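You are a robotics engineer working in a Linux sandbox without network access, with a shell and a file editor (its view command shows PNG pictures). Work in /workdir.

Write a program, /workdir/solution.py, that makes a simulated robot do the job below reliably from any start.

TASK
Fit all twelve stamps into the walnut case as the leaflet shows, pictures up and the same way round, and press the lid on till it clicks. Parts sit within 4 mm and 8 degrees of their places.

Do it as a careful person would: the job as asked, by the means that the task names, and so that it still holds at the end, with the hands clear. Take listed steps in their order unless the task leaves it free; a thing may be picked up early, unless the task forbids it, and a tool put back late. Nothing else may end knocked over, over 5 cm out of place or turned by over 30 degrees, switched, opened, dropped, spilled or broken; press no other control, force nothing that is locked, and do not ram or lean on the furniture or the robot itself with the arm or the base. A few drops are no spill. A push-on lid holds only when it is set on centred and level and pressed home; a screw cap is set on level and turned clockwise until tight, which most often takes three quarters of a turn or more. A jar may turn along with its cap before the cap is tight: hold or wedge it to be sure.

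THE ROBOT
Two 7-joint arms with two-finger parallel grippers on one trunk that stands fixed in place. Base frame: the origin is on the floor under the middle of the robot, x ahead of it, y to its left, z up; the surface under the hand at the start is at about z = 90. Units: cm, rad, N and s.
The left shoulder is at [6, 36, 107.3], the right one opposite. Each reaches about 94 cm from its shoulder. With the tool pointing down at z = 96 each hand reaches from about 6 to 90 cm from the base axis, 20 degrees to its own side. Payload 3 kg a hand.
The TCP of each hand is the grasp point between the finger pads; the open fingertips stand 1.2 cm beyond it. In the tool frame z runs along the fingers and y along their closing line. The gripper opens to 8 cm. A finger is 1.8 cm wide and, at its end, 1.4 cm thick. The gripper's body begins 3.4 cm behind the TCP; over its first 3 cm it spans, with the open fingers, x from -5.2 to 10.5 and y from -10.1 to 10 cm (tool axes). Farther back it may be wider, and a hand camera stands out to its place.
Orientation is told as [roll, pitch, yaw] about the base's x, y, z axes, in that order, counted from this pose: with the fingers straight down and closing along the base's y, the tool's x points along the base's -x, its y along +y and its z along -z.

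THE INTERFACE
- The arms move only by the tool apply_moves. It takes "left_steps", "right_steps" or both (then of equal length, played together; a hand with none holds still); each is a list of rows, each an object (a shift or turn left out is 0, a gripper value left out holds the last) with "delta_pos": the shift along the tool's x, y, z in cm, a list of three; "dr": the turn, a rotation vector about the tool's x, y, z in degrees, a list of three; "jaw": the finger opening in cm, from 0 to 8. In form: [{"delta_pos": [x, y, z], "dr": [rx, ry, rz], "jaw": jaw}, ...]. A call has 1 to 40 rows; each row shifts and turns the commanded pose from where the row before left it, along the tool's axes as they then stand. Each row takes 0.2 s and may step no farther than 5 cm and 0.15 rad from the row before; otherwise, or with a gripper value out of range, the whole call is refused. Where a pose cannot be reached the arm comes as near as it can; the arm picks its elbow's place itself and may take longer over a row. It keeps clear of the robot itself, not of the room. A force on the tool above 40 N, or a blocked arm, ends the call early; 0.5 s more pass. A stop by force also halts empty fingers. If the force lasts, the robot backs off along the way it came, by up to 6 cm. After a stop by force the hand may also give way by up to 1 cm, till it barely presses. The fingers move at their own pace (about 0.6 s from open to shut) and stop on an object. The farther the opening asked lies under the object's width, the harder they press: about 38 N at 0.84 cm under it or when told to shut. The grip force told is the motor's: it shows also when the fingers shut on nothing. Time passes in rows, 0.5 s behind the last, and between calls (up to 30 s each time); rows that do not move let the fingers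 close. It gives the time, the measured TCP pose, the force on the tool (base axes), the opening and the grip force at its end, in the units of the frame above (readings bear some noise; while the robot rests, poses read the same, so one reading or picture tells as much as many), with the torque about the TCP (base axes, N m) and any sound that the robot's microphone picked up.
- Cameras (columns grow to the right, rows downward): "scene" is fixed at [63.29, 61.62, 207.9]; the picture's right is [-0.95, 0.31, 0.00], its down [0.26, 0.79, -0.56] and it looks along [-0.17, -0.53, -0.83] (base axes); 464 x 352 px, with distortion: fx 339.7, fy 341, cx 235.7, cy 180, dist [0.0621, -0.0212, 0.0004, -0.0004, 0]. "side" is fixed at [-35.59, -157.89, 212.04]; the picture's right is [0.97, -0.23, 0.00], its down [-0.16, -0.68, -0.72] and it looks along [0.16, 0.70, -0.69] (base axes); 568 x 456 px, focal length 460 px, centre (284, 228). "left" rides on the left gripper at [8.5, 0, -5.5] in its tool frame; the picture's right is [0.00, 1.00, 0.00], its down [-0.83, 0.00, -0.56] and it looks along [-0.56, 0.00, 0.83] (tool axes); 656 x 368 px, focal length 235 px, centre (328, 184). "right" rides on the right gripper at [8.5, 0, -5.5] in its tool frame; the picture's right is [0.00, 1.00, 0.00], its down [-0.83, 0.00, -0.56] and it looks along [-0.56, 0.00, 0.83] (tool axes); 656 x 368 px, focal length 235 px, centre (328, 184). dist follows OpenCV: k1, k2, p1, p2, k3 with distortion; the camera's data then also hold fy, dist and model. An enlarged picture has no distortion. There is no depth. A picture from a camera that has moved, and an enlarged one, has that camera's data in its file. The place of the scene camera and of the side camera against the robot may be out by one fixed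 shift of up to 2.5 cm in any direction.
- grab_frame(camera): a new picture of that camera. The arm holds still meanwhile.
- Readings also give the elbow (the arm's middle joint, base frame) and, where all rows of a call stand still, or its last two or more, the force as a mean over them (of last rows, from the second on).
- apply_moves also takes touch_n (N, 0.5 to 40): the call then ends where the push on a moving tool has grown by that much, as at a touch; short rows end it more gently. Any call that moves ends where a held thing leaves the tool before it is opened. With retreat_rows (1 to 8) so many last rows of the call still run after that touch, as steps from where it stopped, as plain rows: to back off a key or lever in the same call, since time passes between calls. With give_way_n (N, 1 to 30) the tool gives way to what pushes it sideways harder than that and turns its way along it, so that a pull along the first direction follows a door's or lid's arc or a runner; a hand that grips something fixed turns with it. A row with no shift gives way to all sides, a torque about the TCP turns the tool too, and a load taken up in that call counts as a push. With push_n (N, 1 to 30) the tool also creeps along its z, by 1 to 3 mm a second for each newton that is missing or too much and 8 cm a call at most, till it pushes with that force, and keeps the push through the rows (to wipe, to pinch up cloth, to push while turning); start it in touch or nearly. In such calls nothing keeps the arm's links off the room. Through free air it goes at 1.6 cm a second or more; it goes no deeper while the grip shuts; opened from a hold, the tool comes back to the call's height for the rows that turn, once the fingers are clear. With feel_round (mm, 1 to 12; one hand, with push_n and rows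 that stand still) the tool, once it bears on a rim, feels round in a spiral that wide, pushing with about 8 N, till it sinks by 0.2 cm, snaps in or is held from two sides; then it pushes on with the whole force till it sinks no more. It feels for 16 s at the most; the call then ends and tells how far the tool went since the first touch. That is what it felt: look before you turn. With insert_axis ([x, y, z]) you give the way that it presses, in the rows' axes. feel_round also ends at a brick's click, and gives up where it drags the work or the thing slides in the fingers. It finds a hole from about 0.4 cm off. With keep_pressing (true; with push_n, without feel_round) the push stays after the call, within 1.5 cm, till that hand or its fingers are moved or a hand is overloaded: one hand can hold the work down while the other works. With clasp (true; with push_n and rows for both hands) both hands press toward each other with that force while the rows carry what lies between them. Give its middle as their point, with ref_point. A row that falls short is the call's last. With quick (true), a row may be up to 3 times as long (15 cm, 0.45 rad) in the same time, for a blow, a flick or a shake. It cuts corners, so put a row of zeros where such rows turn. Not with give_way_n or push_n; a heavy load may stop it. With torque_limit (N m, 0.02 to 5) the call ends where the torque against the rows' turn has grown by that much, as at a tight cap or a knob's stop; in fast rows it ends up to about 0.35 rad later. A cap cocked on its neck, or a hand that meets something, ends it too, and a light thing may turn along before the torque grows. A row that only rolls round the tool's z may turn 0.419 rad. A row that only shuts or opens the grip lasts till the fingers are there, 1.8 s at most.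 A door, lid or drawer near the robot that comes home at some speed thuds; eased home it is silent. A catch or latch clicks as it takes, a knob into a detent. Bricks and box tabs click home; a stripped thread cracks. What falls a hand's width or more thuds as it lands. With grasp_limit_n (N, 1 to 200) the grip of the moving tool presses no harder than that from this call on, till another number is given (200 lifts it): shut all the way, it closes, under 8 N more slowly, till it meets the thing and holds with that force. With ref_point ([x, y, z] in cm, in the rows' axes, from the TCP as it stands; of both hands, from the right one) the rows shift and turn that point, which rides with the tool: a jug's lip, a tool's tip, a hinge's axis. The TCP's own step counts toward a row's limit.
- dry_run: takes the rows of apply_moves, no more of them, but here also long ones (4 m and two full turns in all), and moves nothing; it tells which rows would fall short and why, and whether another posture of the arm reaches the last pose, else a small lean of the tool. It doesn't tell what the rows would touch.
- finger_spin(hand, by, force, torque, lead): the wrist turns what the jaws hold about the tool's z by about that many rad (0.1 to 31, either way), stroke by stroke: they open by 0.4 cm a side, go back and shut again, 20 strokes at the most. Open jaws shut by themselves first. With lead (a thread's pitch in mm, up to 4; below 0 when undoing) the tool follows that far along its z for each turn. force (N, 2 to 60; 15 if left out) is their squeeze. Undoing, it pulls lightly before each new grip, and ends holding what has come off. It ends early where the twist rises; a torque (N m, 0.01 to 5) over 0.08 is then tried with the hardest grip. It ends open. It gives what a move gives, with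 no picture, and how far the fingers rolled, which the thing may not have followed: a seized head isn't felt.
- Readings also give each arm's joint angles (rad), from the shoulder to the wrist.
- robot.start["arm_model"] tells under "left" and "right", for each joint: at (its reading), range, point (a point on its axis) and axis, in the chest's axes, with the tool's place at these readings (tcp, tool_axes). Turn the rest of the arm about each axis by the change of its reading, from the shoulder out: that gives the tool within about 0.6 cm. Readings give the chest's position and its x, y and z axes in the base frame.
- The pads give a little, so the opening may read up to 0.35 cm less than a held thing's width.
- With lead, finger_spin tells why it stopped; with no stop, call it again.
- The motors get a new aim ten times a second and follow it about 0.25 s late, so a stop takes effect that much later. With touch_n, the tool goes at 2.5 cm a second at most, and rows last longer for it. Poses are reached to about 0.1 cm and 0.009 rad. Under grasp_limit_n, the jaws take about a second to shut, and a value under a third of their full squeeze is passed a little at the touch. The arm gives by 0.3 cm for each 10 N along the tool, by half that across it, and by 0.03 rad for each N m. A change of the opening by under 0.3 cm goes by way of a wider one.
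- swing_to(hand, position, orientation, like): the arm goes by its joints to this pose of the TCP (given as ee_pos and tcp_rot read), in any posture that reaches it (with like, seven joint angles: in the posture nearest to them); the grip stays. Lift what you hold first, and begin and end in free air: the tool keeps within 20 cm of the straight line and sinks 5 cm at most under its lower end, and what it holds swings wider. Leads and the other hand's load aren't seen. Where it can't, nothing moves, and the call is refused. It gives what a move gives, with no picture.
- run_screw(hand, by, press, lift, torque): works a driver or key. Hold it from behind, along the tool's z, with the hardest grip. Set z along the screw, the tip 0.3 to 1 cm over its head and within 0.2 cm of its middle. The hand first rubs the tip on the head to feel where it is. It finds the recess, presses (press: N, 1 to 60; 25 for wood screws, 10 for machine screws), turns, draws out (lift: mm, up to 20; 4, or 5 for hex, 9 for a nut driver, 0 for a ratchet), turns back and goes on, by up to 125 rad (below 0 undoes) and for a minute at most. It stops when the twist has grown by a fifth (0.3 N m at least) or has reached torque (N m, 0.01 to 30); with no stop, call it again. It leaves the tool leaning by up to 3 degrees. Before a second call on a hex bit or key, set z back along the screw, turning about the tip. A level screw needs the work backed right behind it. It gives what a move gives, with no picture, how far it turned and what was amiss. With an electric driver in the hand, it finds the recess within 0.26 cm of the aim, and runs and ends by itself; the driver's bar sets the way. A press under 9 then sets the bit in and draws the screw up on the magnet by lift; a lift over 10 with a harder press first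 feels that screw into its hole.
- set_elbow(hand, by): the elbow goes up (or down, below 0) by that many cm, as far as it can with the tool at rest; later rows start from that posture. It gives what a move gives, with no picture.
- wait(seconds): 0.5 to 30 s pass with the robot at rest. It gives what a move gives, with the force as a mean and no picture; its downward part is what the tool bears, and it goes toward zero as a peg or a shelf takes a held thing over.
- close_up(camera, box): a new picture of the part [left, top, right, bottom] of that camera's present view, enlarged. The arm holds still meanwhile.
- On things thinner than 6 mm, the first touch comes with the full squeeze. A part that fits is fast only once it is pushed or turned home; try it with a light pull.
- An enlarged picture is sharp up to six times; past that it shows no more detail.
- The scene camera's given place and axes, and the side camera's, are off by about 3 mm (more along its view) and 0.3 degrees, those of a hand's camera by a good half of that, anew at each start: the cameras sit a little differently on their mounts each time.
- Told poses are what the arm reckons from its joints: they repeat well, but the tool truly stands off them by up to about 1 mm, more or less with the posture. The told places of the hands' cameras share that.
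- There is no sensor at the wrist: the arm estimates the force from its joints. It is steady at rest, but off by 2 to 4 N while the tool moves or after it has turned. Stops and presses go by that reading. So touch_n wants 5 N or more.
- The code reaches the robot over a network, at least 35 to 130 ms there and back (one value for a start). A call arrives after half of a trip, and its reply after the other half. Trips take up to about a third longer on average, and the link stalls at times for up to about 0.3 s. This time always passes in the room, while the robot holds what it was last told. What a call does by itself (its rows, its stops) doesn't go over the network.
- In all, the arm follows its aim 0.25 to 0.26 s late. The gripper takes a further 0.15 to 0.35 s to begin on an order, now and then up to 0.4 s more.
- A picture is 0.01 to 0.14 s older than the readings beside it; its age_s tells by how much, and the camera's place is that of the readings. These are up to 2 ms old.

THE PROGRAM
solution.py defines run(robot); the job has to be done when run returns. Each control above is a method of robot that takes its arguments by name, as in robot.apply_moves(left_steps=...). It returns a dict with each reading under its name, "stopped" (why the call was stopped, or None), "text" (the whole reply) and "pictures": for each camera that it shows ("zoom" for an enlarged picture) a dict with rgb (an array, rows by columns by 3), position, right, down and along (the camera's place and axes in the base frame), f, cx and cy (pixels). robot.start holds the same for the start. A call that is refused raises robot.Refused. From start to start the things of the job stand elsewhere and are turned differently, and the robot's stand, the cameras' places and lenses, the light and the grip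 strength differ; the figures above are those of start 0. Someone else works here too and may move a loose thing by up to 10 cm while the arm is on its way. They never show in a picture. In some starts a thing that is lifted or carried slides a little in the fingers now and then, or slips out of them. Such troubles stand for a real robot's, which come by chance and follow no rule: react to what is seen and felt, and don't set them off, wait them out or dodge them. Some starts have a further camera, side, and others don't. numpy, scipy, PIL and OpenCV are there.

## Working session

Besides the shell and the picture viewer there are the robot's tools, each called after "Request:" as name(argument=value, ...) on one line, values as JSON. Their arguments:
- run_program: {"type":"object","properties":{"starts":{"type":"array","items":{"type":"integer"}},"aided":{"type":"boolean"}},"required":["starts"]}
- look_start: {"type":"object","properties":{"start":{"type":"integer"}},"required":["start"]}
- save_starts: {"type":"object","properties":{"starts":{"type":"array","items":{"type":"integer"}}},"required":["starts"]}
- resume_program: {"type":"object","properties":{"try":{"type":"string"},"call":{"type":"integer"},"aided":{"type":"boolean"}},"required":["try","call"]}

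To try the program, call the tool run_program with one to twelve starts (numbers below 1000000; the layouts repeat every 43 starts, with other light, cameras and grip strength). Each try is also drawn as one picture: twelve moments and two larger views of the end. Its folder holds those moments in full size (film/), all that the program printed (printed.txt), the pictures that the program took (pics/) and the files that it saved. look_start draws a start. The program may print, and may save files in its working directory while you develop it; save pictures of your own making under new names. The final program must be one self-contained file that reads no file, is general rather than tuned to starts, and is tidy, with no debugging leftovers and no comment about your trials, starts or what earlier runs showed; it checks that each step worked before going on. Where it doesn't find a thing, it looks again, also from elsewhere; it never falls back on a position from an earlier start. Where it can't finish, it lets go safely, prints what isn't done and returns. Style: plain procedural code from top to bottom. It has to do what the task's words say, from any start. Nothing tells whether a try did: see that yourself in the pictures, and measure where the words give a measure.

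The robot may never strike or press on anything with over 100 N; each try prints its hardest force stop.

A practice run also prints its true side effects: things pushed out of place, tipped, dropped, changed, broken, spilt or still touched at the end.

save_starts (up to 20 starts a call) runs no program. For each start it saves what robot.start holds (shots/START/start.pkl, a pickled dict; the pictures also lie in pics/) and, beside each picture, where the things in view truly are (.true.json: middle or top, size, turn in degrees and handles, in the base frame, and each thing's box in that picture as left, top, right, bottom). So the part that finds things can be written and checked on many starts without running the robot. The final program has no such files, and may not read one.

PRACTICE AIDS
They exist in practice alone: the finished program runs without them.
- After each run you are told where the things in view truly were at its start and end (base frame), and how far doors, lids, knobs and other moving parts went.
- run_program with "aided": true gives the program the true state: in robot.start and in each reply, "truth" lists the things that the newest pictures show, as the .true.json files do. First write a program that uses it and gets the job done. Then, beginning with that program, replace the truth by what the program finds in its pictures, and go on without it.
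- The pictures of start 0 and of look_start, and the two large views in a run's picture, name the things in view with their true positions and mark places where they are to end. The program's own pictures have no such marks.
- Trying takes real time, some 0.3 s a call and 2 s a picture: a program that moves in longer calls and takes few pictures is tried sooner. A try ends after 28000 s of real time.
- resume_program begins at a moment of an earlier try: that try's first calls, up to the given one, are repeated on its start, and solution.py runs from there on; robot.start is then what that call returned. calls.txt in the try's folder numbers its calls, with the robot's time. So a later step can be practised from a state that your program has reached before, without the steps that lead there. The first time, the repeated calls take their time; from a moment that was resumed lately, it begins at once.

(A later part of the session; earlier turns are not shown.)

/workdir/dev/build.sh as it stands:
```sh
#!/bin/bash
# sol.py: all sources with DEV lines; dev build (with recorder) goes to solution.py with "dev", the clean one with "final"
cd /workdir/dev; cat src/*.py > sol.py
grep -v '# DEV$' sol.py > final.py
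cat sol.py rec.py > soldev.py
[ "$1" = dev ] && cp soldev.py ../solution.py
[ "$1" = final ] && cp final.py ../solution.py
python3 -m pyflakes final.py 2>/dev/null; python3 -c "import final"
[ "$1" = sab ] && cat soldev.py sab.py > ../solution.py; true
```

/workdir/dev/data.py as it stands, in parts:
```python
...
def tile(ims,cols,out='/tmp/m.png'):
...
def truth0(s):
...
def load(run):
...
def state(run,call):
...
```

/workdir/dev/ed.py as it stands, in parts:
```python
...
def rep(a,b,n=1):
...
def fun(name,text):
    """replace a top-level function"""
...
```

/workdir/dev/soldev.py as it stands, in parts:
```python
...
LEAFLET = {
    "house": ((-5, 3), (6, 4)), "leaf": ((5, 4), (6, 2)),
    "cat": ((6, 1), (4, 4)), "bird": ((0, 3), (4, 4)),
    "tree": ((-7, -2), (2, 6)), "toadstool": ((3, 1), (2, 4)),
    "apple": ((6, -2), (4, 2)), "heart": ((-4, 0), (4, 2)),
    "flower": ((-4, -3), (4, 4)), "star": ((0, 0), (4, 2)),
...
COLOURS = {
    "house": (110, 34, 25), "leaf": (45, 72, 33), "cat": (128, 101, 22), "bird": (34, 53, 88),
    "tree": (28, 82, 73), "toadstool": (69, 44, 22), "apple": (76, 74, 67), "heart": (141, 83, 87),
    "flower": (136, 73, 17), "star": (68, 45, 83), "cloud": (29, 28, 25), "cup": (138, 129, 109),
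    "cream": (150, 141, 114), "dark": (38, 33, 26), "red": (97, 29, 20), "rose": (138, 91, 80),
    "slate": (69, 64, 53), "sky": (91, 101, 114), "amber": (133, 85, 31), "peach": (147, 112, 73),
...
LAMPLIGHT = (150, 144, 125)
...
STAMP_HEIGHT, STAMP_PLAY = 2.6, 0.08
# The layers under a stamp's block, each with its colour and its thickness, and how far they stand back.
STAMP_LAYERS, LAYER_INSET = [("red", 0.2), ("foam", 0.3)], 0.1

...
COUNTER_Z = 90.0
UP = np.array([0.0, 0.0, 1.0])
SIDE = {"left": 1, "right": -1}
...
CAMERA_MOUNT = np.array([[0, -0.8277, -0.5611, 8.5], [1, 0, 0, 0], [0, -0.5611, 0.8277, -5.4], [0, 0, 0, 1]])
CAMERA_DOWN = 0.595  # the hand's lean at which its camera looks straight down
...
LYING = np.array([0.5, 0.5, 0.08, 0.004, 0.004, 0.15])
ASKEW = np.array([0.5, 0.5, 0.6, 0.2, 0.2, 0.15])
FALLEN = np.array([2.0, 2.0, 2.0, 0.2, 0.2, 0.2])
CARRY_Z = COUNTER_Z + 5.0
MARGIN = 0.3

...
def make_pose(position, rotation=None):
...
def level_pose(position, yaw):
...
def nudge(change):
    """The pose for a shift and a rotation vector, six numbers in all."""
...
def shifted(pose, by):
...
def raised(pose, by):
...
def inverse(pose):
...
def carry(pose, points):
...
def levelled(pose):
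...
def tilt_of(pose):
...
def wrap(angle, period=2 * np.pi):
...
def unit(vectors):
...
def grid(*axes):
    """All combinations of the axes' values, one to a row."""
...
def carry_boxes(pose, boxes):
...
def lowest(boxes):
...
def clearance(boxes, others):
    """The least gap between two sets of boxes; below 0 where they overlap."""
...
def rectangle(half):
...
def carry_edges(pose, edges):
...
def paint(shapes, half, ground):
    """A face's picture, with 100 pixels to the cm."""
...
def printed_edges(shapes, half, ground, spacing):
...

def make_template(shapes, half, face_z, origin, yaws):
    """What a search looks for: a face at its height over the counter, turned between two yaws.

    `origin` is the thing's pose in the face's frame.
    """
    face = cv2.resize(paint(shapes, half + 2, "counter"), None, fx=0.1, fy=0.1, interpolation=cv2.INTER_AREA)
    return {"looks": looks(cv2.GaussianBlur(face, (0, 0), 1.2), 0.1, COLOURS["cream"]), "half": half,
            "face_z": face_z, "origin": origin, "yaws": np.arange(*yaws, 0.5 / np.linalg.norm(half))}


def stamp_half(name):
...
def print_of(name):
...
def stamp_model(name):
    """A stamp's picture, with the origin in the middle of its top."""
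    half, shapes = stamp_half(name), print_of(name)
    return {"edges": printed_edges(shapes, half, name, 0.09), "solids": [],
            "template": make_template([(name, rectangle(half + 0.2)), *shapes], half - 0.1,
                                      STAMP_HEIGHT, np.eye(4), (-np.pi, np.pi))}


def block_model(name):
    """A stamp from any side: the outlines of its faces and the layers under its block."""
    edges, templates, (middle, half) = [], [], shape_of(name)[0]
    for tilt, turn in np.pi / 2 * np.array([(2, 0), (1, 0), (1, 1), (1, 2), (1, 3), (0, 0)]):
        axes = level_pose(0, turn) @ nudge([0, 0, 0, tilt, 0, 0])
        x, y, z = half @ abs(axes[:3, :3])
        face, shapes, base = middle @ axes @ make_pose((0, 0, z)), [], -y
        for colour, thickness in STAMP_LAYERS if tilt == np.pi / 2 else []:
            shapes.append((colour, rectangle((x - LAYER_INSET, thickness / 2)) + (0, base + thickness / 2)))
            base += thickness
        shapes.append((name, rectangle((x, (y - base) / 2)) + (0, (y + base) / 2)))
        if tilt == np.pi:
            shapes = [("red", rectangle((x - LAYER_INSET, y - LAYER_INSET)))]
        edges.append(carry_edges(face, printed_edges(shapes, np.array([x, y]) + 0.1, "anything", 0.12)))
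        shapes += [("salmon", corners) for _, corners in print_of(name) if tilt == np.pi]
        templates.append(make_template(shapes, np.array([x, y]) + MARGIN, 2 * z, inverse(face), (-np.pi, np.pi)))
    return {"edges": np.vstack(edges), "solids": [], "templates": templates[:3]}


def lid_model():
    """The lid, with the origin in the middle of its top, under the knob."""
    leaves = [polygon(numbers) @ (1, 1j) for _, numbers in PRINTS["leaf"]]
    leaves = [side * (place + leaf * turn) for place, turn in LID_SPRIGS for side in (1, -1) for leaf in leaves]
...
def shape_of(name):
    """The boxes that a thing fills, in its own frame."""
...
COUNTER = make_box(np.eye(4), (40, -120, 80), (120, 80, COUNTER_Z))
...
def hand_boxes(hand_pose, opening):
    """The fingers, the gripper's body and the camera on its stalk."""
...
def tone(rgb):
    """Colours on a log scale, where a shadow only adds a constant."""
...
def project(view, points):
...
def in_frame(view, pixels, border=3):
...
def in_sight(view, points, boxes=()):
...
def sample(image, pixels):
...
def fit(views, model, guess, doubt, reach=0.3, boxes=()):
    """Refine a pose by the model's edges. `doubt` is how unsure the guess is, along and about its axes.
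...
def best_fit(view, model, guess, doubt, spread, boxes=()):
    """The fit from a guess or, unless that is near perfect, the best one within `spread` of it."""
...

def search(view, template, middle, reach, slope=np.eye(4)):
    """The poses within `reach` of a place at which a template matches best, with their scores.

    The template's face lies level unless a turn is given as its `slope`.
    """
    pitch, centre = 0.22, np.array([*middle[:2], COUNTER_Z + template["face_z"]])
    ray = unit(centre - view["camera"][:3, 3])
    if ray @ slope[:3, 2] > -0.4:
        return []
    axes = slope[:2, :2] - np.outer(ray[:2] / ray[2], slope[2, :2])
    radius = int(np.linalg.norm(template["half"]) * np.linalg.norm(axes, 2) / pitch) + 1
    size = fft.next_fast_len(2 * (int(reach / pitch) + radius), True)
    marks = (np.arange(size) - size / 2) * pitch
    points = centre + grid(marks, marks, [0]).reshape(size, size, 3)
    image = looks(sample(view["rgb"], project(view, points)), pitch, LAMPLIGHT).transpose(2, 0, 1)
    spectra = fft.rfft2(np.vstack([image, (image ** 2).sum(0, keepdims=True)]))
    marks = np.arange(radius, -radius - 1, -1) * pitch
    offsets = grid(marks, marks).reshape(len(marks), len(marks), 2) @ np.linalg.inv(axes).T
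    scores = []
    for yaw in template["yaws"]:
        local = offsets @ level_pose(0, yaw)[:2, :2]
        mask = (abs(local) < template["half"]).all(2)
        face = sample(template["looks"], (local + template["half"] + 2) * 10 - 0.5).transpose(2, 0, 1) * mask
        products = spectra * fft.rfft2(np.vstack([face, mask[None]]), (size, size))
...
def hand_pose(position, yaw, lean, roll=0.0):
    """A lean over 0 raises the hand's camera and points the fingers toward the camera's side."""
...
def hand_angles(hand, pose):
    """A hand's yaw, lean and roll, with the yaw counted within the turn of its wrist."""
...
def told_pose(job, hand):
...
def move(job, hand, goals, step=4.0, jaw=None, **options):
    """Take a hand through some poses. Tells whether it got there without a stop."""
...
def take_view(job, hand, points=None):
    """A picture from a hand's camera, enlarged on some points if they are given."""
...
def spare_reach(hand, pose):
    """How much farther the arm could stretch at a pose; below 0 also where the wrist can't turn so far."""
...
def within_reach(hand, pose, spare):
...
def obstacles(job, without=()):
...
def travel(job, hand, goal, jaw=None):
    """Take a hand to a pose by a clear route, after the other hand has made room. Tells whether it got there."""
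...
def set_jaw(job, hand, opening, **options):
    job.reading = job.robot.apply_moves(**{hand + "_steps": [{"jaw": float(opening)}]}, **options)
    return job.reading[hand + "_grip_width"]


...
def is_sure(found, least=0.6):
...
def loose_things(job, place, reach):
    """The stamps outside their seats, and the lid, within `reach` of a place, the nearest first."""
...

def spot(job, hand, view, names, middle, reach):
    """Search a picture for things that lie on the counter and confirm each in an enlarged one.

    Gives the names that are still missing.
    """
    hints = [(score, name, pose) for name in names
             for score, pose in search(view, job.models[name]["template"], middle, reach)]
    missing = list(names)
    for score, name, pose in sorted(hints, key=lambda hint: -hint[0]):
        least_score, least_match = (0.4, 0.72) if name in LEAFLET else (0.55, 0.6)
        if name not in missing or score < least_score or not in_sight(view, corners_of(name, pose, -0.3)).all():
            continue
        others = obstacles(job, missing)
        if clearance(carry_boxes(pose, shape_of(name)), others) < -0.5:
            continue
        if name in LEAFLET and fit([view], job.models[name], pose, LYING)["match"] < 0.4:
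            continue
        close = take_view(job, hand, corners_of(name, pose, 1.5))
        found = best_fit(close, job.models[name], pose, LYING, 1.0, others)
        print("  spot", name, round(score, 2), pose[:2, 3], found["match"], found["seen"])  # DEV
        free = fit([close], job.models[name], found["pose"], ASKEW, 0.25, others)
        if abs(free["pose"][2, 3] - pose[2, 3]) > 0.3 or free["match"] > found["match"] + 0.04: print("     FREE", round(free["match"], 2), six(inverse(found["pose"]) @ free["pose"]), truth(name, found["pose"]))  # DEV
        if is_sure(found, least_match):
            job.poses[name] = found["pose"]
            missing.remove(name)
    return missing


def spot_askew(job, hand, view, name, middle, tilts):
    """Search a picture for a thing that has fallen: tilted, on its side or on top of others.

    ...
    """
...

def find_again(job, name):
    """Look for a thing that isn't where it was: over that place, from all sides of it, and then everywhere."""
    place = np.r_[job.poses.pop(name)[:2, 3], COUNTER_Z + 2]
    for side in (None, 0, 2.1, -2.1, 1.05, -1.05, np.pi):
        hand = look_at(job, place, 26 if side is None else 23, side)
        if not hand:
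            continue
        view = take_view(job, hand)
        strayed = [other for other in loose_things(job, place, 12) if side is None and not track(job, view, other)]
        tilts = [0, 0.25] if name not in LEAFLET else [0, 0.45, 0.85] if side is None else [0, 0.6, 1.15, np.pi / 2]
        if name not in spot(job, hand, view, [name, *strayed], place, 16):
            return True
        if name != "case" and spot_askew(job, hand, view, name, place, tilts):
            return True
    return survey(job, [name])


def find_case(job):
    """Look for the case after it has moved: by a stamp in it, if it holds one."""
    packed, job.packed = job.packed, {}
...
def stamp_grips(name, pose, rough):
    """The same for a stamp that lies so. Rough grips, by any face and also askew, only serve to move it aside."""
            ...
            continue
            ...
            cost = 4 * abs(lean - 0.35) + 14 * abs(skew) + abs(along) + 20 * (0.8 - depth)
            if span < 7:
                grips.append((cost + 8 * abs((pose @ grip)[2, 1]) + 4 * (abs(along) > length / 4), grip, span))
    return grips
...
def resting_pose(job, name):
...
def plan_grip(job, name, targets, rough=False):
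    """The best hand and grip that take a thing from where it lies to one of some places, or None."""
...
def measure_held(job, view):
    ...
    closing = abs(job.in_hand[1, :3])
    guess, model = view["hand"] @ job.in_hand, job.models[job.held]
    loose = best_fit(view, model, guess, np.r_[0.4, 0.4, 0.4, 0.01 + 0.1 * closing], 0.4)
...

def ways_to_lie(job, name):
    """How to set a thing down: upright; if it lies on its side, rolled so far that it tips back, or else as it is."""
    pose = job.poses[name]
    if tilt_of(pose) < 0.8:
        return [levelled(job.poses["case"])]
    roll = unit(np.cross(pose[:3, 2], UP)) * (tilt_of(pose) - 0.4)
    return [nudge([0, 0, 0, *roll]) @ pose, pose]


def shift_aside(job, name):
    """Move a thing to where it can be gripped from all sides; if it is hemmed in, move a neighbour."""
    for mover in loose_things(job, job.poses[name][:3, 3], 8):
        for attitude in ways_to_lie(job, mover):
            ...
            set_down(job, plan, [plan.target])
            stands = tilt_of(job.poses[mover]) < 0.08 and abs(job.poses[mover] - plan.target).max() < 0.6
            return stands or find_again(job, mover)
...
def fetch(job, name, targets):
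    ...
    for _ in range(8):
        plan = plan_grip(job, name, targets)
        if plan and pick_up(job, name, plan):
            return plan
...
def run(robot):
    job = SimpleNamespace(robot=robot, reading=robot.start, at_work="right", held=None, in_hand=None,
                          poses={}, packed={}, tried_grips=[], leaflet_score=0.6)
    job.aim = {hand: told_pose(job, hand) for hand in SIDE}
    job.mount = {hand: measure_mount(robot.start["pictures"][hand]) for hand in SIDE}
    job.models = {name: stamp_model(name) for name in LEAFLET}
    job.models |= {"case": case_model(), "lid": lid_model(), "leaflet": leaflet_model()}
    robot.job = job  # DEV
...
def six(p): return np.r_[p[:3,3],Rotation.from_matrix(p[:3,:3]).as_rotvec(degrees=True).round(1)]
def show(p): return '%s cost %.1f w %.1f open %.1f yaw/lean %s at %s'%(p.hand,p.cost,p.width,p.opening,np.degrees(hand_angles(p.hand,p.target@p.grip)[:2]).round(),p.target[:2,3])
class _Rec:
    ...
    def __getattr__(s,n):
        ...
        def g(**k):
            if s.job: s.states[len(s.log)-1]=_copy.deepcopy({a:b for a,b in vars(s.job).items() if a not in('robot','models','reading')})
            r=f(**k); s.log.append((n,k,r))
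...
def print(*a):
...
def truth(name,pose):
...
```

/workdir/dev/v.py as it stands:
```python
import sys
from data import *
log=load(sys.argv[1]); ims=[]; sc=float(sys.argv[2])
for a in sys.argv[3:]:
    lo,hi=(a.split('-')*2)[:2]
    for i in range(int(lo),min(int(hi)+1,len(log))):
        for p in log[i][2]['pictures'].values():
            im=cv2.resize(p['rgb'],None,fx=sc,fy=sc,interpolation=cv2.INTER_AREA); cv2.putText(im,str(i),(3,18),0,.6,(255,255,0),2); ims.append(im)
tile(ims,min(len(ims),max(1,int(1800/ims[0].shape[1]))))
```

```bash
cd /workdir/dev && cat > /tmp/e.py <<'E'
from ed import *
fun('looks','''
def looks(rgb, pitch, white, by_stripes):
    """A top view in terms that light and shadow change little: its tint plus its detail.

    To find a thing by its stripes, changes of tint count for more and the tint itself for less.
    """
    tint_changes, tint_itself, grain = (3, 0.3, 0.2) if by_stripes else (0, 1.3, 0.14)
    shades = tone(rgb) - tone(white)
    grey = shades.mean(2, keepdims=True)
    tint = shades - grey
    detail = grey + tint_changes * tint
    detail -= cv2.GaussianBlur(detail, (0, 0), (0.4 if by_stripes else 0.6) / pitch)
    detail /= np.sqrt(cv2.GaussianBlur((detail ** 2).sum(2), (0, 0), 0.6 / pitch) + grain ** 2)[..., None]
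    return detail + tint_itself * tint / np.sqrt((tint ** 2).sum(2, keepdims=True) + 0.3 ** 2)
''')
fun('make_template','''
def make_template(shapes, half, face_z, origin, yaws=(-np.pi, np.pi), by_stripes=False):
    """What a search looks for: a face at its height over the counter, turned between two yaws.

    `origin` is the thing's pose in the face's frame.
    """
    pitch = 0.14 if by_stripes else 0.22
    face = cv2.resize(paint(shapes, half + 2, "counter"), None, fx=0.1, fy=0.1, interpolation=cv2.INTER_AREA)
    return {"looks": looks(cv2.GaussianBlur(face, (0, 0), 5.5 * pitch), 0.1, COLOURS["cream"], by_stripes),
            "by_stripes": by_stripes, "pitch": pitch, "half": half, "face_z": face_z, "origin": origin,
            "yaws": np.arange(*yaws, 0.5 / np.linalg.norm(half))}
''')
rep('STAMP_HEIGHT, np.eye(4), (-np.pi, np.pi))}','STAMP_HEIGHT, np.eye(4))}')
fun('block_model','''
def block_model(name):
    """A stamp from any side: the outlines of its faces and the layers under its block.

    Its templates are the top, the underside and two sides.
    """
    edges, templates, (middle, half) = [], [], shape_of(name)[0]
    for tilt, turn in ((0, 0), (2, 0), (1, 0), (1, 1), (1, 2), (1, 3)):
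        axes = level_pose(0, turn * np.pi / 2) @ nudge([0, 0, 0, tilt * np.pi / 2, 0, 0])
        x, y, z = half @ abs(axes[:3, :3])
        face, shapes, base = middle @ axes @ make_pose((0, 0, z)), [], -y
        for colour, thickness in STAMP_LAYERS if tilt == 1 else []:
            shapes.append((colour, rectangle((x - LAYER_INSET, thickness / 2)) + (0, base + thickness / 2)))
            base += thickness
        shapes.append((name, rectangle((x, (y - base) / 2)) + (0, (y + base) / 2)))
        if tilt == 2:
            shapes = [("red", rectangle((x - LAYER_INSET, y - LAYER_INSET)))]
        edges.append(carry_edges(face, printed_edges(shapes, np.array([x, y]) + 0.1, "anything", 0.12)))
        shapes += [("salmon" if tilt else colour, corners) for colour, corners in print_of(name) if tilt != 1]
        templates.append(make_template(shapes, np.array([x, y]) + (0.25 if tilt else MARGIN), 2 * z, inverse(face), by_stripes=True))
    return {"edges": np.vstack(edges), "solids": [], "templates": templates[:4]}
''')
rep('MARGIN = 0.3','MARGIN = -0.1')
rep('''def search(view, template, middle, reach, slope=np.eye(4)):''','''def search(view, template, middle, reach, slope=np.eye(4), lift=0.0):''')
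rep('''    The template's face lies level unless a turn is given as its `slope`.
''','''    The thing lies level on the counter unless a turn is given as its `slope`, or a `lift`.
''')
rep('''pitch, centre = 0.22, np.array([*middle[:2], COUNTER_Z + template["face_z"]])''','''pitch, centre = template["pitch"], np.array([*middle[:2], COUNTER_Z + template["face_z"] + lift])''')
rep('''    image = looks(sample(view["rgb"], project(view, points)), pitch, LAMPLIGHT).transpose(2, 0, 1)
''','''    top_view = sample(view["rgb"], project(view, points))
    image = looks(top_view, pitch, LAMPLIGHT, template["by_stripes"]).transpose(2, 0, 1)
''')
E
./p /tmp/e.py && ./build.sh && cat > /tmp/a.py <<'E'
from data import *
import soldev as S, time, inspect
from soldev import *
D=pickle.load(open('drops.pkl','rb')); ims=[]; t0=time.time()
SL=[np.eye(4)]+[nudge([0,0,0,.5*np.cos(a),.5*np.sin(a),0]) for a in np.arange(6)*np.pi/3]
def err(p,t): return '%.2f/%d'%(np.linalg.norm(carry(p,(0,0,-1.3))-t['centre']),np.degrees(tilt_of(p))-t['tilt'])
for i,d in enumerate(D):
    n=d['name']; t=d['t']; w,v=[dict(x,rgb=x['rgb'].astype('f')) for x in d['views'][0][1:]]
    P,B=stamp_model(n),block_model(n)
    H=sorted([(s,k,p) for k,tp in enumerate(B['templates']) for sl in SL for lift in (.2,2.6) for s,p in search(w,tp,np.array(t['centre']),2,sl,lift)[:1]],key=lambda h:-h[0])
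    F=[]
    for k in range(4):
      for s,_,p in [h for h in H if h[1]==k][:3]:
        F.append(dict(fit([v],B,p,FALLEN,.4),s=s,k=k))
        if k==0: F.append(dict(best_fit(v,P,p,FALLEN,.4),s=s,k=-1))
    pr=max([f for f in F if f['k']<0],key=lambda f:f['match']); bl=max([f for f in F if f['k']>=0],key=lambda f:f['match']+2*f['s'])
    print('%d %s %d| P %.2f %.2f %s| B%d %.2f %.2f %s'%(i,n[:4],t['tilt'],pr['s'],pr['match'],err(pr['pose'],t),bl['k'],bl['s'],bl['match'],err(bl['pose'],t)))
print(time.time()-t0)
E
./p /tmp/a.py | sed 's/ 0\./ ./g' | paste - -
```

```text
0 appl 0| P .68 .99 .74/35| B0 .67 .66 .61/2	1 clou 0| P .81 1.00 .16/2| B0 .81 .83 .66/14
2 leaf 35| P .77 1.00 .11/0| B0 .68 .58 1.79/0	3 tree 0| P .89 .92 .14/2| B0 .88 .82 .54/1
4 bird 0| P .94 1.00 .09/0| B0 .94 .93 .28/2	5 hear 0| P .71 .75 .09/4| B0 .71 .80 .20/0
6 cup 16| P .69 .98 .11/0| B0 .69 .71 .40/0	7 appl 90| P .56 .24 1.28/-51| B2 .66 .76 .84/-7
8 star 90| P .64 .44 2.78/-15| B2 .67 .92 .21/0	9 flow 28| P .81 .99 .12/0| B0 .81 .80 .71/-1
10 hear 90| P .30 .31 6.58/-48| B3 .77 .81 .45/0	11 clou 90| P .47 .48 6.27/-54| B2 .65 .98 .42/0
12 cup 0| P .77 1.00 .12/1| B0 .77 .84 .75/3	13 clou 90| P .54 .25 3.21/-61| B2 .72 1.00 .40/1
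14 cup 12| P .68 .99 .17/0| B0 .68 .81 .26/-9	15 leaf 0| P .63 .96 .44/2| B0 .71 .74 .56/1
16 toad 90| P .43 .21 2.04/-50| B3 .55 .68 .17/-4	17 cat 155| P .43 .16 1.35/-125| B1 .52 .75 .70/-2
18 bird 90| P .31 .26 3.50/-10| B2 .76 .70 .41/0	19 appl 90| P .37 .44 6.98/-54| B2 .45 .69 .40/16
20 cup 0| P .83 .99 .24/3| B0 .82 1.00 .24/0	21 star 90| P .75 .21 .89/-61| B2 .82 .96 .47/-2
22 clou 90| P .54 .40 7.71/-70| B2 .66 .81 .40/0	23 appl 32| P .58 .99 .17/0| B0 .58 .61 1.71/-6
24 flow 180| P .47 .66 2.03/-179| B1 .63 .70 .66/-2	25 hear 90| P .48 .33 .60/-60| B2 .67 .88 .96/0
26 cup 0| P .76 .99 .10/3| B0 .76 .93 .19/0	27 appl 0| P .71 1.00 .26/3| B0 .71 .83 .41/1
28 star 0| P .68 1.00 .43/22| B0 .67 .55 .19/2	29 flow 0| P .89 1.00 .28/4| B0 .89 .78 .32/7
30 hear 90| P .56 .51 8.02/-54| B2 .71 1.00 .34/0	31 cup 0| P .83 .99 .21/2| B0 .81 .84 .08/6
32 star 180| P .42 .49 2.96/-131| B1 .70 .70 .91/-3	33 flow 0| P .89 1.00 .16/1| B0 .89 .75 1.24/17
34 hear 90| P .49 .50 5.96/-42| B2 .70 .80 1.25/-18	35 bird 90| P .40 .15 3.35/-64| B2 .83 .90 .49/0
36 toad 90| P .42 .31 3.35/-55| B3 .40 .73 2.45/-22	37 appl 0| P .73 .96 .25/2| B0 .83 .53 1.41/7
38 cup 180| P .19 .13 3.52/-141| B1 .60 .79 .89/-29	39 toad 0| P .89 1.00 .36/10| B0 .89 .66 .79/1
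40 clou 90| P .60 .32 7.23/-84| B2 .70 .95 .59/0	41 appl 90| P .33 .30 .92/-62| B3 .60 1.00 .91/4
42 tree 180| P .40 .36 2.89/-97| B1 .67 .73 .41/-2	43 hear 90| P .55 .47 8.09/-58| B2 .78 .92 .40/3
44 star 90| P .70 .24 4.93/-63| B2 .82 .94 .25/-2	45 leaf 90| P .57 .40 3.17/-24| B2 .76 .84 1.25/7
46 clou 90| P .57 .27 3.79/-68| B2 .68 .90 .71/1	47 cup 90| P .37 .43 .75/-68| B2 .76 .98 .38/0
48 appl 0| P .56 1.00 .27/3| B0 .56 .85 .63/8	49 hear 90| P .33 .29 1.71/-58| B2 .46 .93 .24/0
50 flow 0| P .88 1.00 .20/1| B0 .88 .66 .42/1	51 star 63| P .53 .14 1.29/-29| B2 .55 .50 2.35/42
88.74715375900269	
```

```bash
cd /workdir/dev && cat > /tmp/e.py <<'E'
from ed import *
rep('''        edges.append(carry_edges(face, printed_edges(shapes, np.array([x, y]) + 0.1, "anything", 0.12)))
''','''        own = printed_edges(shapes, np.array([x, y]) + 0.1, "anything", 0.12)
        own[own[:, 0, 1] < base - 0.01, 0, 2] = -LAYER_INSET
        edges.append(carry_edges(face, own))
''')
rep('''        x, y, z = half @ abs(axes[:3, :3])
''','''        x, y, z = half @ abs(axes[:3, :3]) - 0.02
''')
rep('''        templates.append(make_template(shapes, np.array([x, y]) + (0.25 if tilt else MARGIN), 2 * z, inverse(face), by_stripes=True))
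''','''        margin = 0.25 if tilt else -0.1
        templates.append(make_template(shapes, np.array([x, y]) + margin, 2 * z, inverse(face), by_stripes=True))
''')
rep('MARGIN = -0.1\n','')
rep('("foam", 0.3)], 0.1','("foam", 0.3)], 0.08')
fun('spot_askew','''
def middle_of(name, pose):
    return (pose @ shape_of(name)[0][0])[:3, 3]


def surroundings(name, place):
    return place + grid([-1, 1], [-1, 1], [0]) * (np.linalg.norm(shape_of(name)[0][1]) + 1.5)


def best_hints(hints, count):
    return sorted(hints, key=lambda hint: -hint[0])[:count]


def likely_places(view, name, templates, middle):
    places = []
    for _, pose in best_hints([hint for template in templates for hint in search(view, template, middle, 14)], 12):
        place = middle_of(name, pose)
        if in_sight(view, place[None])[0] and all(np.linalg.norm((place - other)[:2]) > 2.5 for other in places):
            places.append(place)
    return places[:4]


def fallen_fits(job, view, close, name, templates, place):
    """Fits of a thing near a place, with any face up, level or tilted, on the counter or on top of others."""
    tilt, fits = 0.5 if name in LEAFLET else 0.25, []
    slopes = [nudge([0, 0, 0, tilt * np.cos(way), tilt * np.sin(way), 0]) for way in np.arange(6) * np.pi / 3]
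    for template in templates:
        hints = [hint for slope in [np.eye(4), *slopes] for lift in (0.2, 2.6)
                 for hint in search(view, template, place, 2.2, slope, lift)[:1]]
        model = job.models[name] if template is templates[0] else job.blocks[name]
        for score, pose in best_hints([hint for hint in hints if hint[0] > 0.4], 3):
            found = best_fit(close, model, pose, FALLEN, 0.4)
            if clearance(carry_boxes(found["pose"], shape_of(name)), [COUNTER, *obstacles(job)]) > -1.2:
                fits.append(found | {"model": model, "score": score, "view": close})
    return fits


def spot_askew(job, hand, view, name, middle, tilts):
    pass
''')
rep('''    job.models = {name: stamp_model(name) for name in LEAFLET}
''','''    job.blocks = {name: block_model(name) for name in LEAFLET}
    job.models = {name: stamp_model(name) for name in LEAFLET}
''')
E
./p /tmp/e.py && sed -i "s/('robot','models','reading')/('robot','models','reading','blocks')/" rec.py && sed -i 's/^    return job$/    job.blocks={n:S.block_model(n) for n in S.LEAFLET}\n    return job/' data.py && ./build.sh && cat > /tmp/a.py <<'E'
from data import *
import soldev as S, time, sys
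from soldev import *
D=pickle.load(open('drops.pkl','rb')); ims=[]; t0=time.time(); part=int(sys.argv[1])
def err(p,t): return '%.2f/%d'%(np.linalg.norm(carry(p,(0,0,-1.3))-t['centre']),np.degrees(tilt_of(p))-t['tilt'])
fl=lambda x:dict(x,rgb=x['rgb'].astype('f'))
for i,d in list(enumerate(D))[part::2]:
    n=d['name']; t=d['t']; w,v=map(fl,d['views'][0][1:]); job=state(d['run'],d['call']); T=job.blocks[n]['templates']
    for o in D[:i]:
        if o['run']==d['run']: job.poses[o['name']]=level_pose(np.add(o['t']['centre'],(0,0,1.3)),np.radians(o['t']['yaw']))
    _,w2,v2=min(d['views'][1:],key=lambda x:np.linalg.norm((x[1]['camera']-w['camera'])[:3,3])); w2,v2=fl(w2),fl(v2)
    out=[]
    for place in likely_places(w,n,T,d['place']):
        true=np.linalg.norm((place-t['centre'])[:2])<2.3
        a,b=[c if in_frame(c,project(c,place[None]),70)[0] else x for c,x in ((v,w),(v2,w2))]
        F=sorted(fallen_fits(job,w,a,n,T,place),key=lambda f:-f['match']-2*f['score'])[:4]
        if not F: continue
        G=[f|fit([a,b],f['model'],f['pose'],FALLEN,.4) for f in F]; g=max(G,key=lambda f:f['match']+2*f['score'])
        out.append((not true,'%s%s %.2f %.2f>%.2f %s'%('*' if true else '','P' if g['model'] is job.models[n] else 'B',g['score'],F[0]['match'],g['match'],err(g['pose'],t) if true else '')))
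    print('%d %s %d|'%(i,n[:4],t['tilt']),'| '.join(o[1] for o in sorted(out)))
print(99,time.time()-t0)
E
export OMP_NUM_THREADS=1; (./p /tmp/a.py 0 > /tmp/o0 & ./p /tmp/a.py 1 > /tmp/o1; wait); cat /tmp/o0 /tmp/o1 | sort -n | sed 's/\([ >]\)0\./\1./g'
```

```text
0 appl 0| *P .68 .99>.99 .11/0| B .56 .40>.24 | B .58 .32>.35 | P .64 .78>.75 
1 clou 0| *P .84 1.00>.98 .16/1| B .42 .58>.47 | B .45 .58>.29 | B .47 .65>.28 
2 leaf 35| *P .79 1.00>1.00 .16/0| B .52 .59>.37 
3 tree 0| *P .88 .92>.86 .18/0| B .40 .16>.19 | B .56 .26>.16 | B .64 .34>.21 
4 bird 0| *P .92 1.00>1.00 .17/0| P .86 1.00>.99 
5 hear 0| *P .74 .75>.71 .22/7| B .40 .18>.10 | B .45 .30>.30 | B .64 .33>.18 
6 cup 16| *P .74 .98>.98 .12/0| B .54 .36>.30 | B .56 .18>.18 
7 appl 90| *B .67 .91>.90 .21/0| B .42 .73>.39 
8 star 90| *B .69 .88>.86 .19/0| B .48 .62>.47 | B .49 .57>.20 | B .50 .46>.35 
9 flow 28| *P .85 .99>.92 .13/0| B .48 .24>.23 
10 hear 90| *B .74 .59>.82 .14/0| B .64 .40>.31 | B .65 .40>.32 | P .59 .32>.30 
11 clou 90| *B .64 .98>.91 .13/-1| B .48 .59>.35 | B .49 .37>.41 | B .59 .49>.32 
12 cup 0| *P .83 1.00>.99 .14/0| B .43 .30>.21 | B .43 .34>.29 | B .47 .31>.25 
13 clou 90| *B .73 .98>.90 .08/2| B .45 .59>.38 | B .52 .41>.33 | P .53 .68>.41 
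14 cup 12| *P .64 .99>.99 .17/0| B .54 .52>.38 | B .55 .26>.31 | B .56 .64>.53 
15 leaf 0| *P .74 .96>.94 .28/0| B .44 .24>.20 | B .45 .27>.20 | B .47 .27>.16 
16 toad 90| *B .58 .79>.51 .59/-2| B .49 .41>.26 | B .50 .58>.32 | B .59 .39>.38 
17 cat 155| *B .52 .74>.73 .10/-1| B .43 .59>.43 | B .47 .46>.25 | B .48 .33>.24 
18 bird 90| *B .75 .50>.33 2.85/-30
19 appl 90| B .47 .35>.33 | B .61 .39>.25 | B .64 .45>.43 | P .50 .41>.28 
20 cup 0| *P .79 .99>.90 .15/1| B .42 .52>.28 | B .47 .37>.46 
21 star 90| *B .78 .80>.79 .16/0| B .40 .47>.34 | B .46 .21>.19 | P .50 .66>.36 
22 clou 90| *B .71 .79>.63 .74/2| B .44 .61>.55 | B .48 .45>.39 | B .51 .49>.25 
23 appl 32| B .58 .77>.31 | B .61 .58>.37 | P .56 .44>.47 | P .60 .24>.23 
24 flow 180| *B .63 .68>.65 .10/-1| B .56 .70>.64 
25 hear 90| *B .65 .89>.89 .24/0| B .44 .78>.22 | B .49 .45>.38 
26 cup 0| *P .74 .99>.99 .16/0| B .42 .25>.21 | B .54 .42>.44 | P .51 .68>.47 
27 appl 0| *P .72 .99>.99 .20/0| B .50 .53>.27 | B .51 .68>.39 | B .65 .55>.34 
28 star 0| *P .69 1.00>.91 .20/0| B .42 .37>.32 | B .43 .38>.36 
29 flow 0| *B .47 .25>.17 1.88/98| B .44 .49>.40 | B .47 .31>.29 
30 hear 90| *B .70 1.00>.90 .26/-1| B .40 .56>.41 | B .44 .41>.41 
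31 cup 0| *P .79 .99>.99 .18/0| B .51 .41>.25 | B .52 .39>.41 | B .56 .59>.70 
32 star 180| *B .68 .76>.64 .23/0| B .40 .41>.26 | B .52 .49>.34 | B .56 .42>.32 
33 flow 0| *P .88 1.00>.99 .19/0| B .42 .22>.18 | B .48 .25>.19 | B .49 .12>.21 
34 hear 90| *B .67 .73>.50 1.43/-15| B .42 .14>.22 | B .45 .42>.44 
35 bird 90| *B .82 .67>.83 .13/0
36 toad 90| B .45 .37>.23 | B .47 .36>.24 | P .44 .28>.20 
37 appl 0| *P .82 .93>.97 .09/0| B .43 .47>.34 | B .63 .39>.24 | P .65 .46>.24 
38 cup 180| *B .63 .67>.54 .18/-2| B .53 .42>.26 | B .53 .73>.35 | B .61 .31>.14 
39 toad 0| *P .84 1.00>.95 .13/1| B .41 .58>.45 | B .43 .37>.17 | B .53 .27>.24 
40 clou 90| *B .79 .89>.94 .06/0| B .42 .47>.35 | P .41 .49>.36 | P .54 .72>.39 
41 appl 90| *B .61 .47>.41 3.54/20| P .45 .55>.56 | P .51 .64>.75 | P .62 .80>.43 
42 tree 180| *B .69 .75>.71 .31/0| B .56 .29>.23 | B .57 .10>.06 | B .67 .37>.21 
43 hear 90| *B .74 .96>.93 .12/0| B .41 .38>.28 | B .43 .38>.24 
44 star 90| *B .86 .98>.71 .14/0| B .59 .37>.29 | B .71 .58>.40 | P .44 .29>.44 
45 leaf 90| *B .81 .82>.54 .18/7
46 clou 90| *B .63 .95>.95 .14/1| B .41 .27>.20 
47 cup 90| *B .80 .98>.82 .27/0| B .43 .95>.50 | B .49 .25>.27 
48 appl 0| *P .55 1.00>.99 .24/0| B .54 .65>.55 | P .52 .39>.39 | P .65 .68>.49 
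49 hear 90| B .41 .82>.38 | B .45 .71>.49 | B .46 .67>.46 | B .54 .67>.48 
50 flow 0| *P .88 .96>.99 .14/0| P .47 .22>.23 
51 star 63| *B .55 .33>.24 1.00/39| B .53 .66>.38 | B .54 .52>.39 
99 226.29042172431946
99 234.451171875
```

```bash
cd /workdir/dev && cat > /tmp/e.py <<'E'
from ed import *
fun('fallen_fits','''
def fallen_fits(job, view, close, name, templates, place):
    """Fits of a thing near a place, with any face up, level or tilted, on the counter or on top of others."""
    tilt, fits = 0.5 if name in LEAFLET else 0.25, []
    slopes = [nudge([0, 0, 0, tilt * np.cos(way), tilt * np.sin(way), 0]) for way in np.arange(6) * np.pi / 3]
    for template in templates:
        hints = [hint for slope in [np.eye(4), *slopes] for lift in (0.2, 2.6)
                 for hint in search(view, template, place, 2.2, slope, lift)[:1]]
        tumbled = template is not templates[0]
        model = job.blocks[name] if tumbled else job.models[name]
        for score, pose in best_hints([hint for hint in hints if hint[0] > 0.38], 3):
            found = best_fit(close, model, pose, FALLEN, 0.4)
            if is_sure(found, 0.5) and (tumbled or not shows_rubber(close, name, found["pose"])):
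                fits.append(found | {"model": model, "tumbled": tumbled, "score": score})
    return fits
''')
fun('spot_askew','''
def spot_fallen(job, hand, view, name, middle, others):
    """Search a picture for a thing that has fallen, and measure it from two places. Tells whether it was found."""
    templates = job.blocks[name]["templates"] if name in LEAFLET else [job.models[name]["template"]]
    leads, finds = [], []
    for place in likely_places(view, name, templates, middle):
        close = take_view(job, hand, surroundings(name, place))
        fits = fallen_fits(job, view, close, name, templates, place)
        leads += [(place, close, fits)] if fits else []
    aside = job.aim[hand][:3, :2] @ (-4, 6) * (1, 1, 0) + UP
    if not leads or not travel(job, hand, within_reach(hand, shifted(job.aim[hand], aside), 1)):
        return False
    for place, close, fits in leads:
        views = [close, take_view(job, hand, surroundings(name, place))]
        for found in fits:
            found |= fit(views, found["model"], found["pose"], FALLEN, 0.4)
            if found["match"] > 0.5: print("    lead", name, "B" if found["tumbled"] else "P", round(found["score"], 2), round(found["match"], 2), round(clearance(carry_boxes(found["pose"], shape_of(name)), [COUNTER, *others]), 2), round(np.degrees(tilt_of(found["pose"]))), truth(name, found["pose"]))  # DEV
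            if (is_sure(found, 0.62 if found["tumbled"] else 0.78)
                    and abs(clearance(carry_boxes(found["pose"], shape_of(name)), [COUNTER, *others])) < 0.8):
                finds.append(found)
    if finds:
        found = max(finds, key=lambda found: found["match"] + found["score"])
        print("  FALLEN", name, found["tumbled"], round(found["match"], 2), found["pose"][:3, 3], round(np.degrees(tilt_of(found["pose"]))), truth(name, found["pose"]))  # DEV
        job.poses[name], job.tumbled[name] = found["pose"], found["tumbled"]
    return bool(finds)
''')
rep('''def spot(job, hand''','''def shows_rubber(view, name, pose):
    """A stamp's red underside bears the same picture as its top, but there the bar is red too."""
    if name not in LEAFLET:
        return False
    bar = carry(pose, grid([-0.4, 0, 0.4], [0.2 - stamp_half(name)[1]], [0]))
    red, green, _ = sample(view["rgb"], project(view, bar[None]))[0].mean(0)
    return red > 1.55 * green


def spot(job, hand''')
rep('''    for score, name, pose in sorted(hints, key=lambda hint: -hint[0]):
        least_score''','''    for score, name, pose in best_hints(hints):
        least_score''')
rep('def best_hints(hints, count):','def best_hints(hints, count=None):')
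rep('shape_of(name)), others) < -0.5:','shape_of(name)), others) < -0.45:')
rep('''        if name in LEAFLET and fit([view], job.models[name], pose, LYING)["match"] < 0.4:''','''        if name in LEAFLET and score + fit([view], job.models[name], pose, LYING)["match"] < 1.05:''')
rep('''        if is_sure(found, least_match):
            job.poses[name] = found["pose"]
''','''        lies_flat = abs(found["pose"][2, 3] - pose[2, 3]) < 0.4 and tilt_of(found["pose"]) < 0.03
        if is_sure(found, least_match) and (not lies_flat or shows_rubber(close, name, found["pose"])): print("     NOT FLAT OR RUBBER", six(inverse(pose) @ found["pose"]))  # DEV
        if is_sure(found, least_match) and lies_flat and not shows_rubber(close, name, found["pose"]):
            job.poses[name], job.tumbled[name] = found["pose"], False
''')
fun('track','''
def model_of(job, name):
    """A stamp that has tumbled off its rubber is measured by its block, and anything else by its print."""
    return job.blocks[name] if job.tumbled[name] else job.models[name]


def track(job, view, name):
    """Measure a loose thing anew where it was last seen. Tells whether it is still there."""
    pose = job.poses[name]
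    lies_flat = tilt_of(pose) < 0.03 and lowest(carry_boxes(pose, shape_of(name))) < COUNTER_Z + 0.3
    found = best_fit(view, model_of(job, name), pose, LYING if lies_flat else ASKEW, 1.0, obstacles(job, [name]))
    print("  track", name, round(found["match"], 2), round(found["seen"], 2), (found["pose"] - job.poses[name])[:3, 3], "" if lies_flat else (round(np.degrees(tilt_of(found["pose"]))), truth(name, found["pose"])))  # DEV
    if is_sure(found):
        job.poses[name] = found["pose"]
    return is_sure(found)
''')
fun('find_again','''
def find_again(job, name):
    """Look for a thing that isn't where it was: round that place, and then ever farther from it."""
    place = np.r_[job.poses.pop(name, job.aim[job.at_work])[:2, 3], COUNTER_Z + 2]
    others = sorted(grid([64, 81], np.arange(-60, 50, 20), [place[2]]), key=lambda at: np.linalg.norm(at - place))
    sights = [(place + (x, y, 0), place) for x, y in ((0, 0), (-5, 7), (-5, -7), (6, 0), (-11, 0))]
    for over, middle in sights + list(zip(others, others)):
        hand = look_at(job, over, 26)
        if not hand:
            continue
        view = take_view(job, hand)
        strayed = [other for other in loose_things(job, middle, 12) if not track(job, view, other)]
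        missing = spot(job, hand, view, [name, *strayed], middle, 16)
        if name not in missing:
            return True
        if name != "case" and spot_fallen(job, hand, view, name, middle, obstacles(job, missing)):
            return True
    return False
''')
fun('look_at','''
def look_at(job, point, distance, preferred=None):
    """Bring a camera over a point: the preferred hand's, or the one at work, if it can. Gives that hand, or None."""
    options = []
    for hand in SIDE:
        now = hand_angles(hand, job.aim[hand])[0]
        for yaw, more_lean in grid(now + np.arange(12) * np.pi / 6, [0, 0.2]):
            pose = hand_pose(0, yaw, CAMERA_DOWN + more_lean)
            pose = shifted(pose, point - carry(pose @ CAMERA_MOUNT, (0, -0.1 * distance, distance)))
            if spare_reach(hand, pose) > 2 and clearance(hand_boxes(pose, 8), obstacles(job)) > 2:
                cost = (abs(hand_angles(hand, pose)[0] - now) + 2 * abs(wrap(yaw - np.pi)) + 20 * more_lean
                        + 3 * (hand != job.at_work) - 30 * (hand == preferred))
                options.append((cost, hand, pose))
    for _, hand, pose in sorted(options, key=lambda option: option[0])[:3]:
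        if travel(job, hand, pose, jaw=8):
            return hand
    return None
''')
rep('poses={}, packed={},','poses={}, tumbled={}, packed={},')
rep('''view["hand"] @ job.in_hand, job.models[job.held]''','''view["hand"] @ job.in_hand, model_of(job, job.held)''')
rep('''            if span < 7:
''','''            if span < 7 and abs(along) + abs(np.tan(skew)) * width / 2 < length / 2 + 0.15:
''')
fun('pick_up','''
def squeezed(name, in_hand, width):
    """How a thing comes to sit between the pads: in their middle and, if the opening says so, flat against them."""
    axis = abs(in_hand[1, :3]).argmax()
    if name in LEAFLET and width < 2 * shape_of(name)[0][1][axis] + 0.1:
        turn = np.cross(in_hand[:3, axis], (0, np.sign(in_hand[1, axis]), 0))
        in_hand = nudge([0, 0, 0, *unit(turn) * np.arcsin(np.linalg.norm(turn))]) @ in_hand
    gripped = in_hand @ shape_of(name)[-1][0]
    return shifted(in_hand, (0, -gripped[1, 3], 0))


def pick_up(job, name, plan):
    """Grip a thing as planned. Tells whether the hand holds it."""
    hand = plan.hand
    print(name, show(plan))  # DEV
    job.tried_grips.append((name, hand, plan.number))
    if not travel(job, hand, raised(plan.source @ plan.grip, 3.2), jaw=plan.opening):
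        return False
    if not track(job, take_view(job, hand), name):
        return False
    grasp = resting_pose(job, name) @ plan.grip
    if move(job, hand, [raised(grasp, 2.2), grasp], step=1, touch_n=10):
        width = set_jaw(job, hand, 0)
        print("  grip", width, plan.width)  # DEV
        if 1.5 < width < plan.width + 0.25:
            job.held, job.in_hand = name, squeezed(name, inverse(told_pose(job, hand)) @ job.poses[name], width)
            return True
        set_jaw(job, hand, min(max(width + 1, plan.opening), 8))
    move(job, hand, [raised(job.aim[hand], 3)])
    return False
''')
fun('ways_to_lie','''
def ways_to_lie(job, name):
    """How to set a thing down: upright; if it has tumbled, rolled so far that it tips on, or else as it lies."""
    if not job.tumbled[name]:
        return [levelled(job.poses["case"])]
    up, half, axes = job.poses[name][2, :3], stamp_half(name), np.eye(3)
    side = abs(up[:2]).argmax()
    rolls = [np.cross(axes[side], UP) * np.sign(up[side]) * 0.6 * np.arctan(2 * half[side] / STAMP_HEIGHT)]
    if up[2] < -0.7:
        rolls = [axes[axis] * roll for axis in np.argsort(-half) for roll in (1.92, -1.92)]
    return [nudge([0, 0, 0, *roll]) for roll in rolls] + [job.poses[name]]
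''')
rep('''stands = tilt_of(job.poses[mover]) < 0.08 and abs''','''stands = not job.tumbled[mover] and abs''')
rep('''        plan = plan_grip(job, name, targets)
        if plan and''','''        plan = not job.tumbled[name] and plan_grip(job, name, targets)
        if plan and''')
E
./p /tmp/e.py && ./build.sh; cat > /tmp/a.py <<'E'
from data import *
from soldev import *
job=state('018_start6',60); print(truth0(6)['leaflet'],six(job.poses['leaflet']))
src=resting_pose(job,'leaf'); L=carry_boxes(job.poses['leaflet'],shape_of('leaflet')); R=[]
for c,g,w in stamp_grips('leaf',src,True):
    P=src@g; s=spare_reach('left',P); cl=[clearance([b],L) for b in hand_boxes(P,w+.6)[4:]]
    if s>-1.5 and min(cl)>-2.2 and w<4: R.append((round(c,1),np.degrees(hand_angles('left',P)).round()[:2],g[:3,3].round(1),round(s,1),np.round(cl,1)))
for r in sorted(R,key=lambda r:r[0])[:22]: print(*r)
E
./p /tmp/a.py; python3 v.py 018_start6 1 63 70
```

```text
Traceback (most recent call last):
  File "/tmp/a.py", line 3, in <module>
    job=state('018_start6',60); print(truth0(6)['leaflet'],six(job.poses['leaflet']))
                                      ~~~~~~~~~^^^^^^^^^^^
KeyError: 'leaflet'
```

View /tmp/m.png

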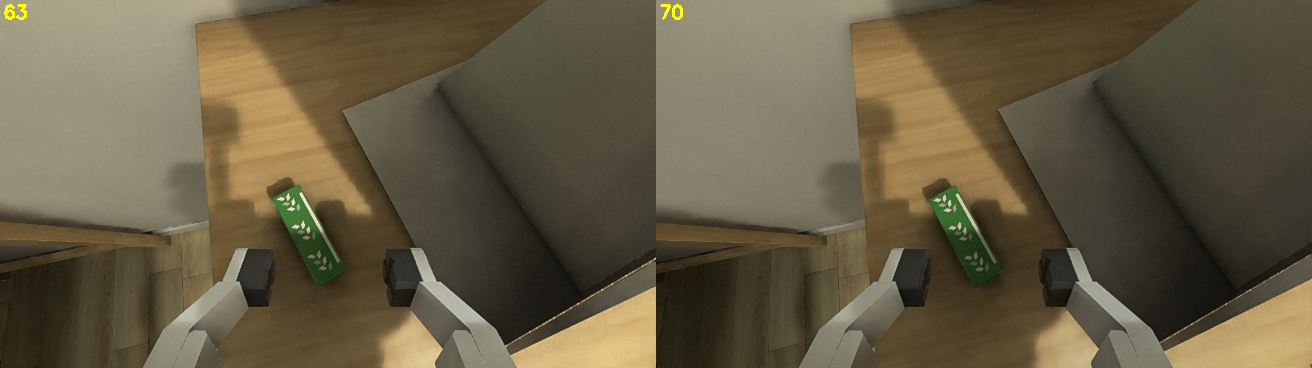

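```bash
cd /workdir/dev && sed -i "s/print(truth0(6)\['leaflet'\],/log=load('018_start6'); print([(r['left_ee_pos'],r['left_contact_force'],r['left_moment'],r['left_joint angles']) for n,k,r in (log[62],log[64],log[71],log[72])]); print([[t['centre'],t['yaw'],t['size']] for n,k,r in log for t in r.get('truth',[]) if t['name']=='leaflet'][::8],/" /tmp/a.py; ./p /tmp/a.py
```

```text
[([90.99, 43.13, 96.69], [3.8, -2.4, 6.8], [-0.5, 0.42, 0.24], [-0.639, 1.038, 0.714, 1.349, -0.733, 0.145, -3.133]), ([91.11, 43.07, 94.35], [1.3, -0.4, -0.1], [0.09, 0.03, -0.04], [-0.62, 1.079, 0.691, 1.328, -0.747, 0.119, -3.129]), ([91.04, 43.17, 93.68], [-1.5, 3.2, 3.7], [-0.31, 0.17, -0.19], [-0.634, 1.1, 0.712, 1.321, -0.757, 0.127, -3.142]), ([91.03, 43.12, 93.64], [-0.7, 2.7, 3.5], [-0.34, 0.16, -0.22], [-0.628, 1.096, 0.703, 1.323, -0.761, 0.119, -3.135])]
[[[97.8, 17.0, 103.3], -77.0, [42.0, 19.3, 26.5]], [[97.8, 17.0, 103.3], -77.0, [42.0, 19.3, 26.5]], [[97.8, 17.0, 103.3], -77.0, [42.0, 19.3, 26.5]], [[98.0, 16.9, 103.3], -78.0, [42.0, 19.3, 26.5]], [[98.0, 16.9, 103.3], -78.0, [42.0, 19.3, 26.5]]] [ 88.77  14.45  90.     0.     0.   -77.5 ]
7.2 [-177.   50.] [-1.5  0.   0.7] 6.7 [-2.   0.7  3. ]
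9.1 [-192.   45.] [0.  0.  0.7] 3.4 [-2.   1.3  1.8]
9.4 [-192.   50.] [0.  0.  0.7] 3.3 [-1.7  1.5  2.2]
9.5 [-192.   30.] [-1.5  0.   0.7] 3.2 [-2.   0.3  0.6]
10.2 [-192.   40.] [-1.5  0.   0.7] 3.5 [-1.3  0.8  1.3]
10.6 [-192.   45.] [-1.5  0.   0.7] 3.4 [-0.9  1.1  1.7]
10.9 [-192.   50.] [-1.5  0.   0.7] 3.4 [-0.6  1.5  2.1]
11.6 [-177.   40.] [-2.5  0.   0.7] 6.6 [-1.8  0.4  2.5]
11.9 [-177.   45.] [-2.5  0.   0.7] 7.2 [-1.5  0.5  2.7]
12.3 [-177.   50.] [-2.5  0.   0.7] 7.2 [-1.2  1.   2.9]
12.9 [-177.   45.] [-1.5  0.   1. ] 6.3 [-2.1  0.6  2.8]
13.2 [-177.   50.] [-1.5  0.   1. ] 6.8 [-1.8  0.7  3. ]
13.8 [-192.   20.] [-2.5  0.   0.7] 1.7 [-2.1 -0.4 -0.1]
14.5 [-192.   30.] [-2.5  0.   0.7] 3.7 [-1.3  0.2  0.5]
14.7 [-192.   40.] [0. 0. 1.] 3.5 [-2.2  1.   1.5]
15.1 [-192.   45.] [0. 0. 1.] 3.4 [-1.9  1.3  1.8]
15.2 [-192.   40.] [-2.5  0.   0.7] 3.5 [-0.5  1.2  1.2]
15.4 [-192.   50.] [0. 0. 1.] 3.3 [-1.5  1.5  2.2]
15.5 [-192.   30.] [-1.5  0.   1. ] 3.2 [-1.9  0.3  0.6]
15.6 [-192.   45.] [-2.5  0.   0.7] 3.5 [-0.2  1.8  1.6]
15.9 [-192.   50.] [-2.5  0.   0.7] 3.4 [0.1 2.3 2. ]
16.2 [-192.   40.] [-1.5  0.   1. ] 3.5 [-1.1  0.8  1.3]
```

```bash
cd /workdir/dev && cat > /tmp/b.py <<'E'
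from data import *
from soldev import *
V=[v for v in views('018_start6') if v['f']<300 and v['call'] in (101,111,104,124)]; ims=[]
L=level_pose((98,16.9,90),np.radians(-77.7))@make_pose((0,-9.65,0))
for v in V:
    im=cv2.resize(v['rgb'].astype('u1'),None,fx=1.3,fy=1.3)
    for a,c in ((54,(255,0,0)),(62,(0,255,0))):
        P=carry(L@nudge([0,0,0,np.radians(a),0,0]),np.r_[grid([-21,21],np.arange(0,30,2),[0]),grid(np.arange(-21,22,3),[0,29.7],[0])])
        for u in project(v,P): cv2.circle(im,tuple(np.clip(u*1.3,-99,2000).astype(int)),2,c,-1)
    ims.append(im)
tile(ims,2)
E
./p /tmp/b.py
```

```text
(no output)
```

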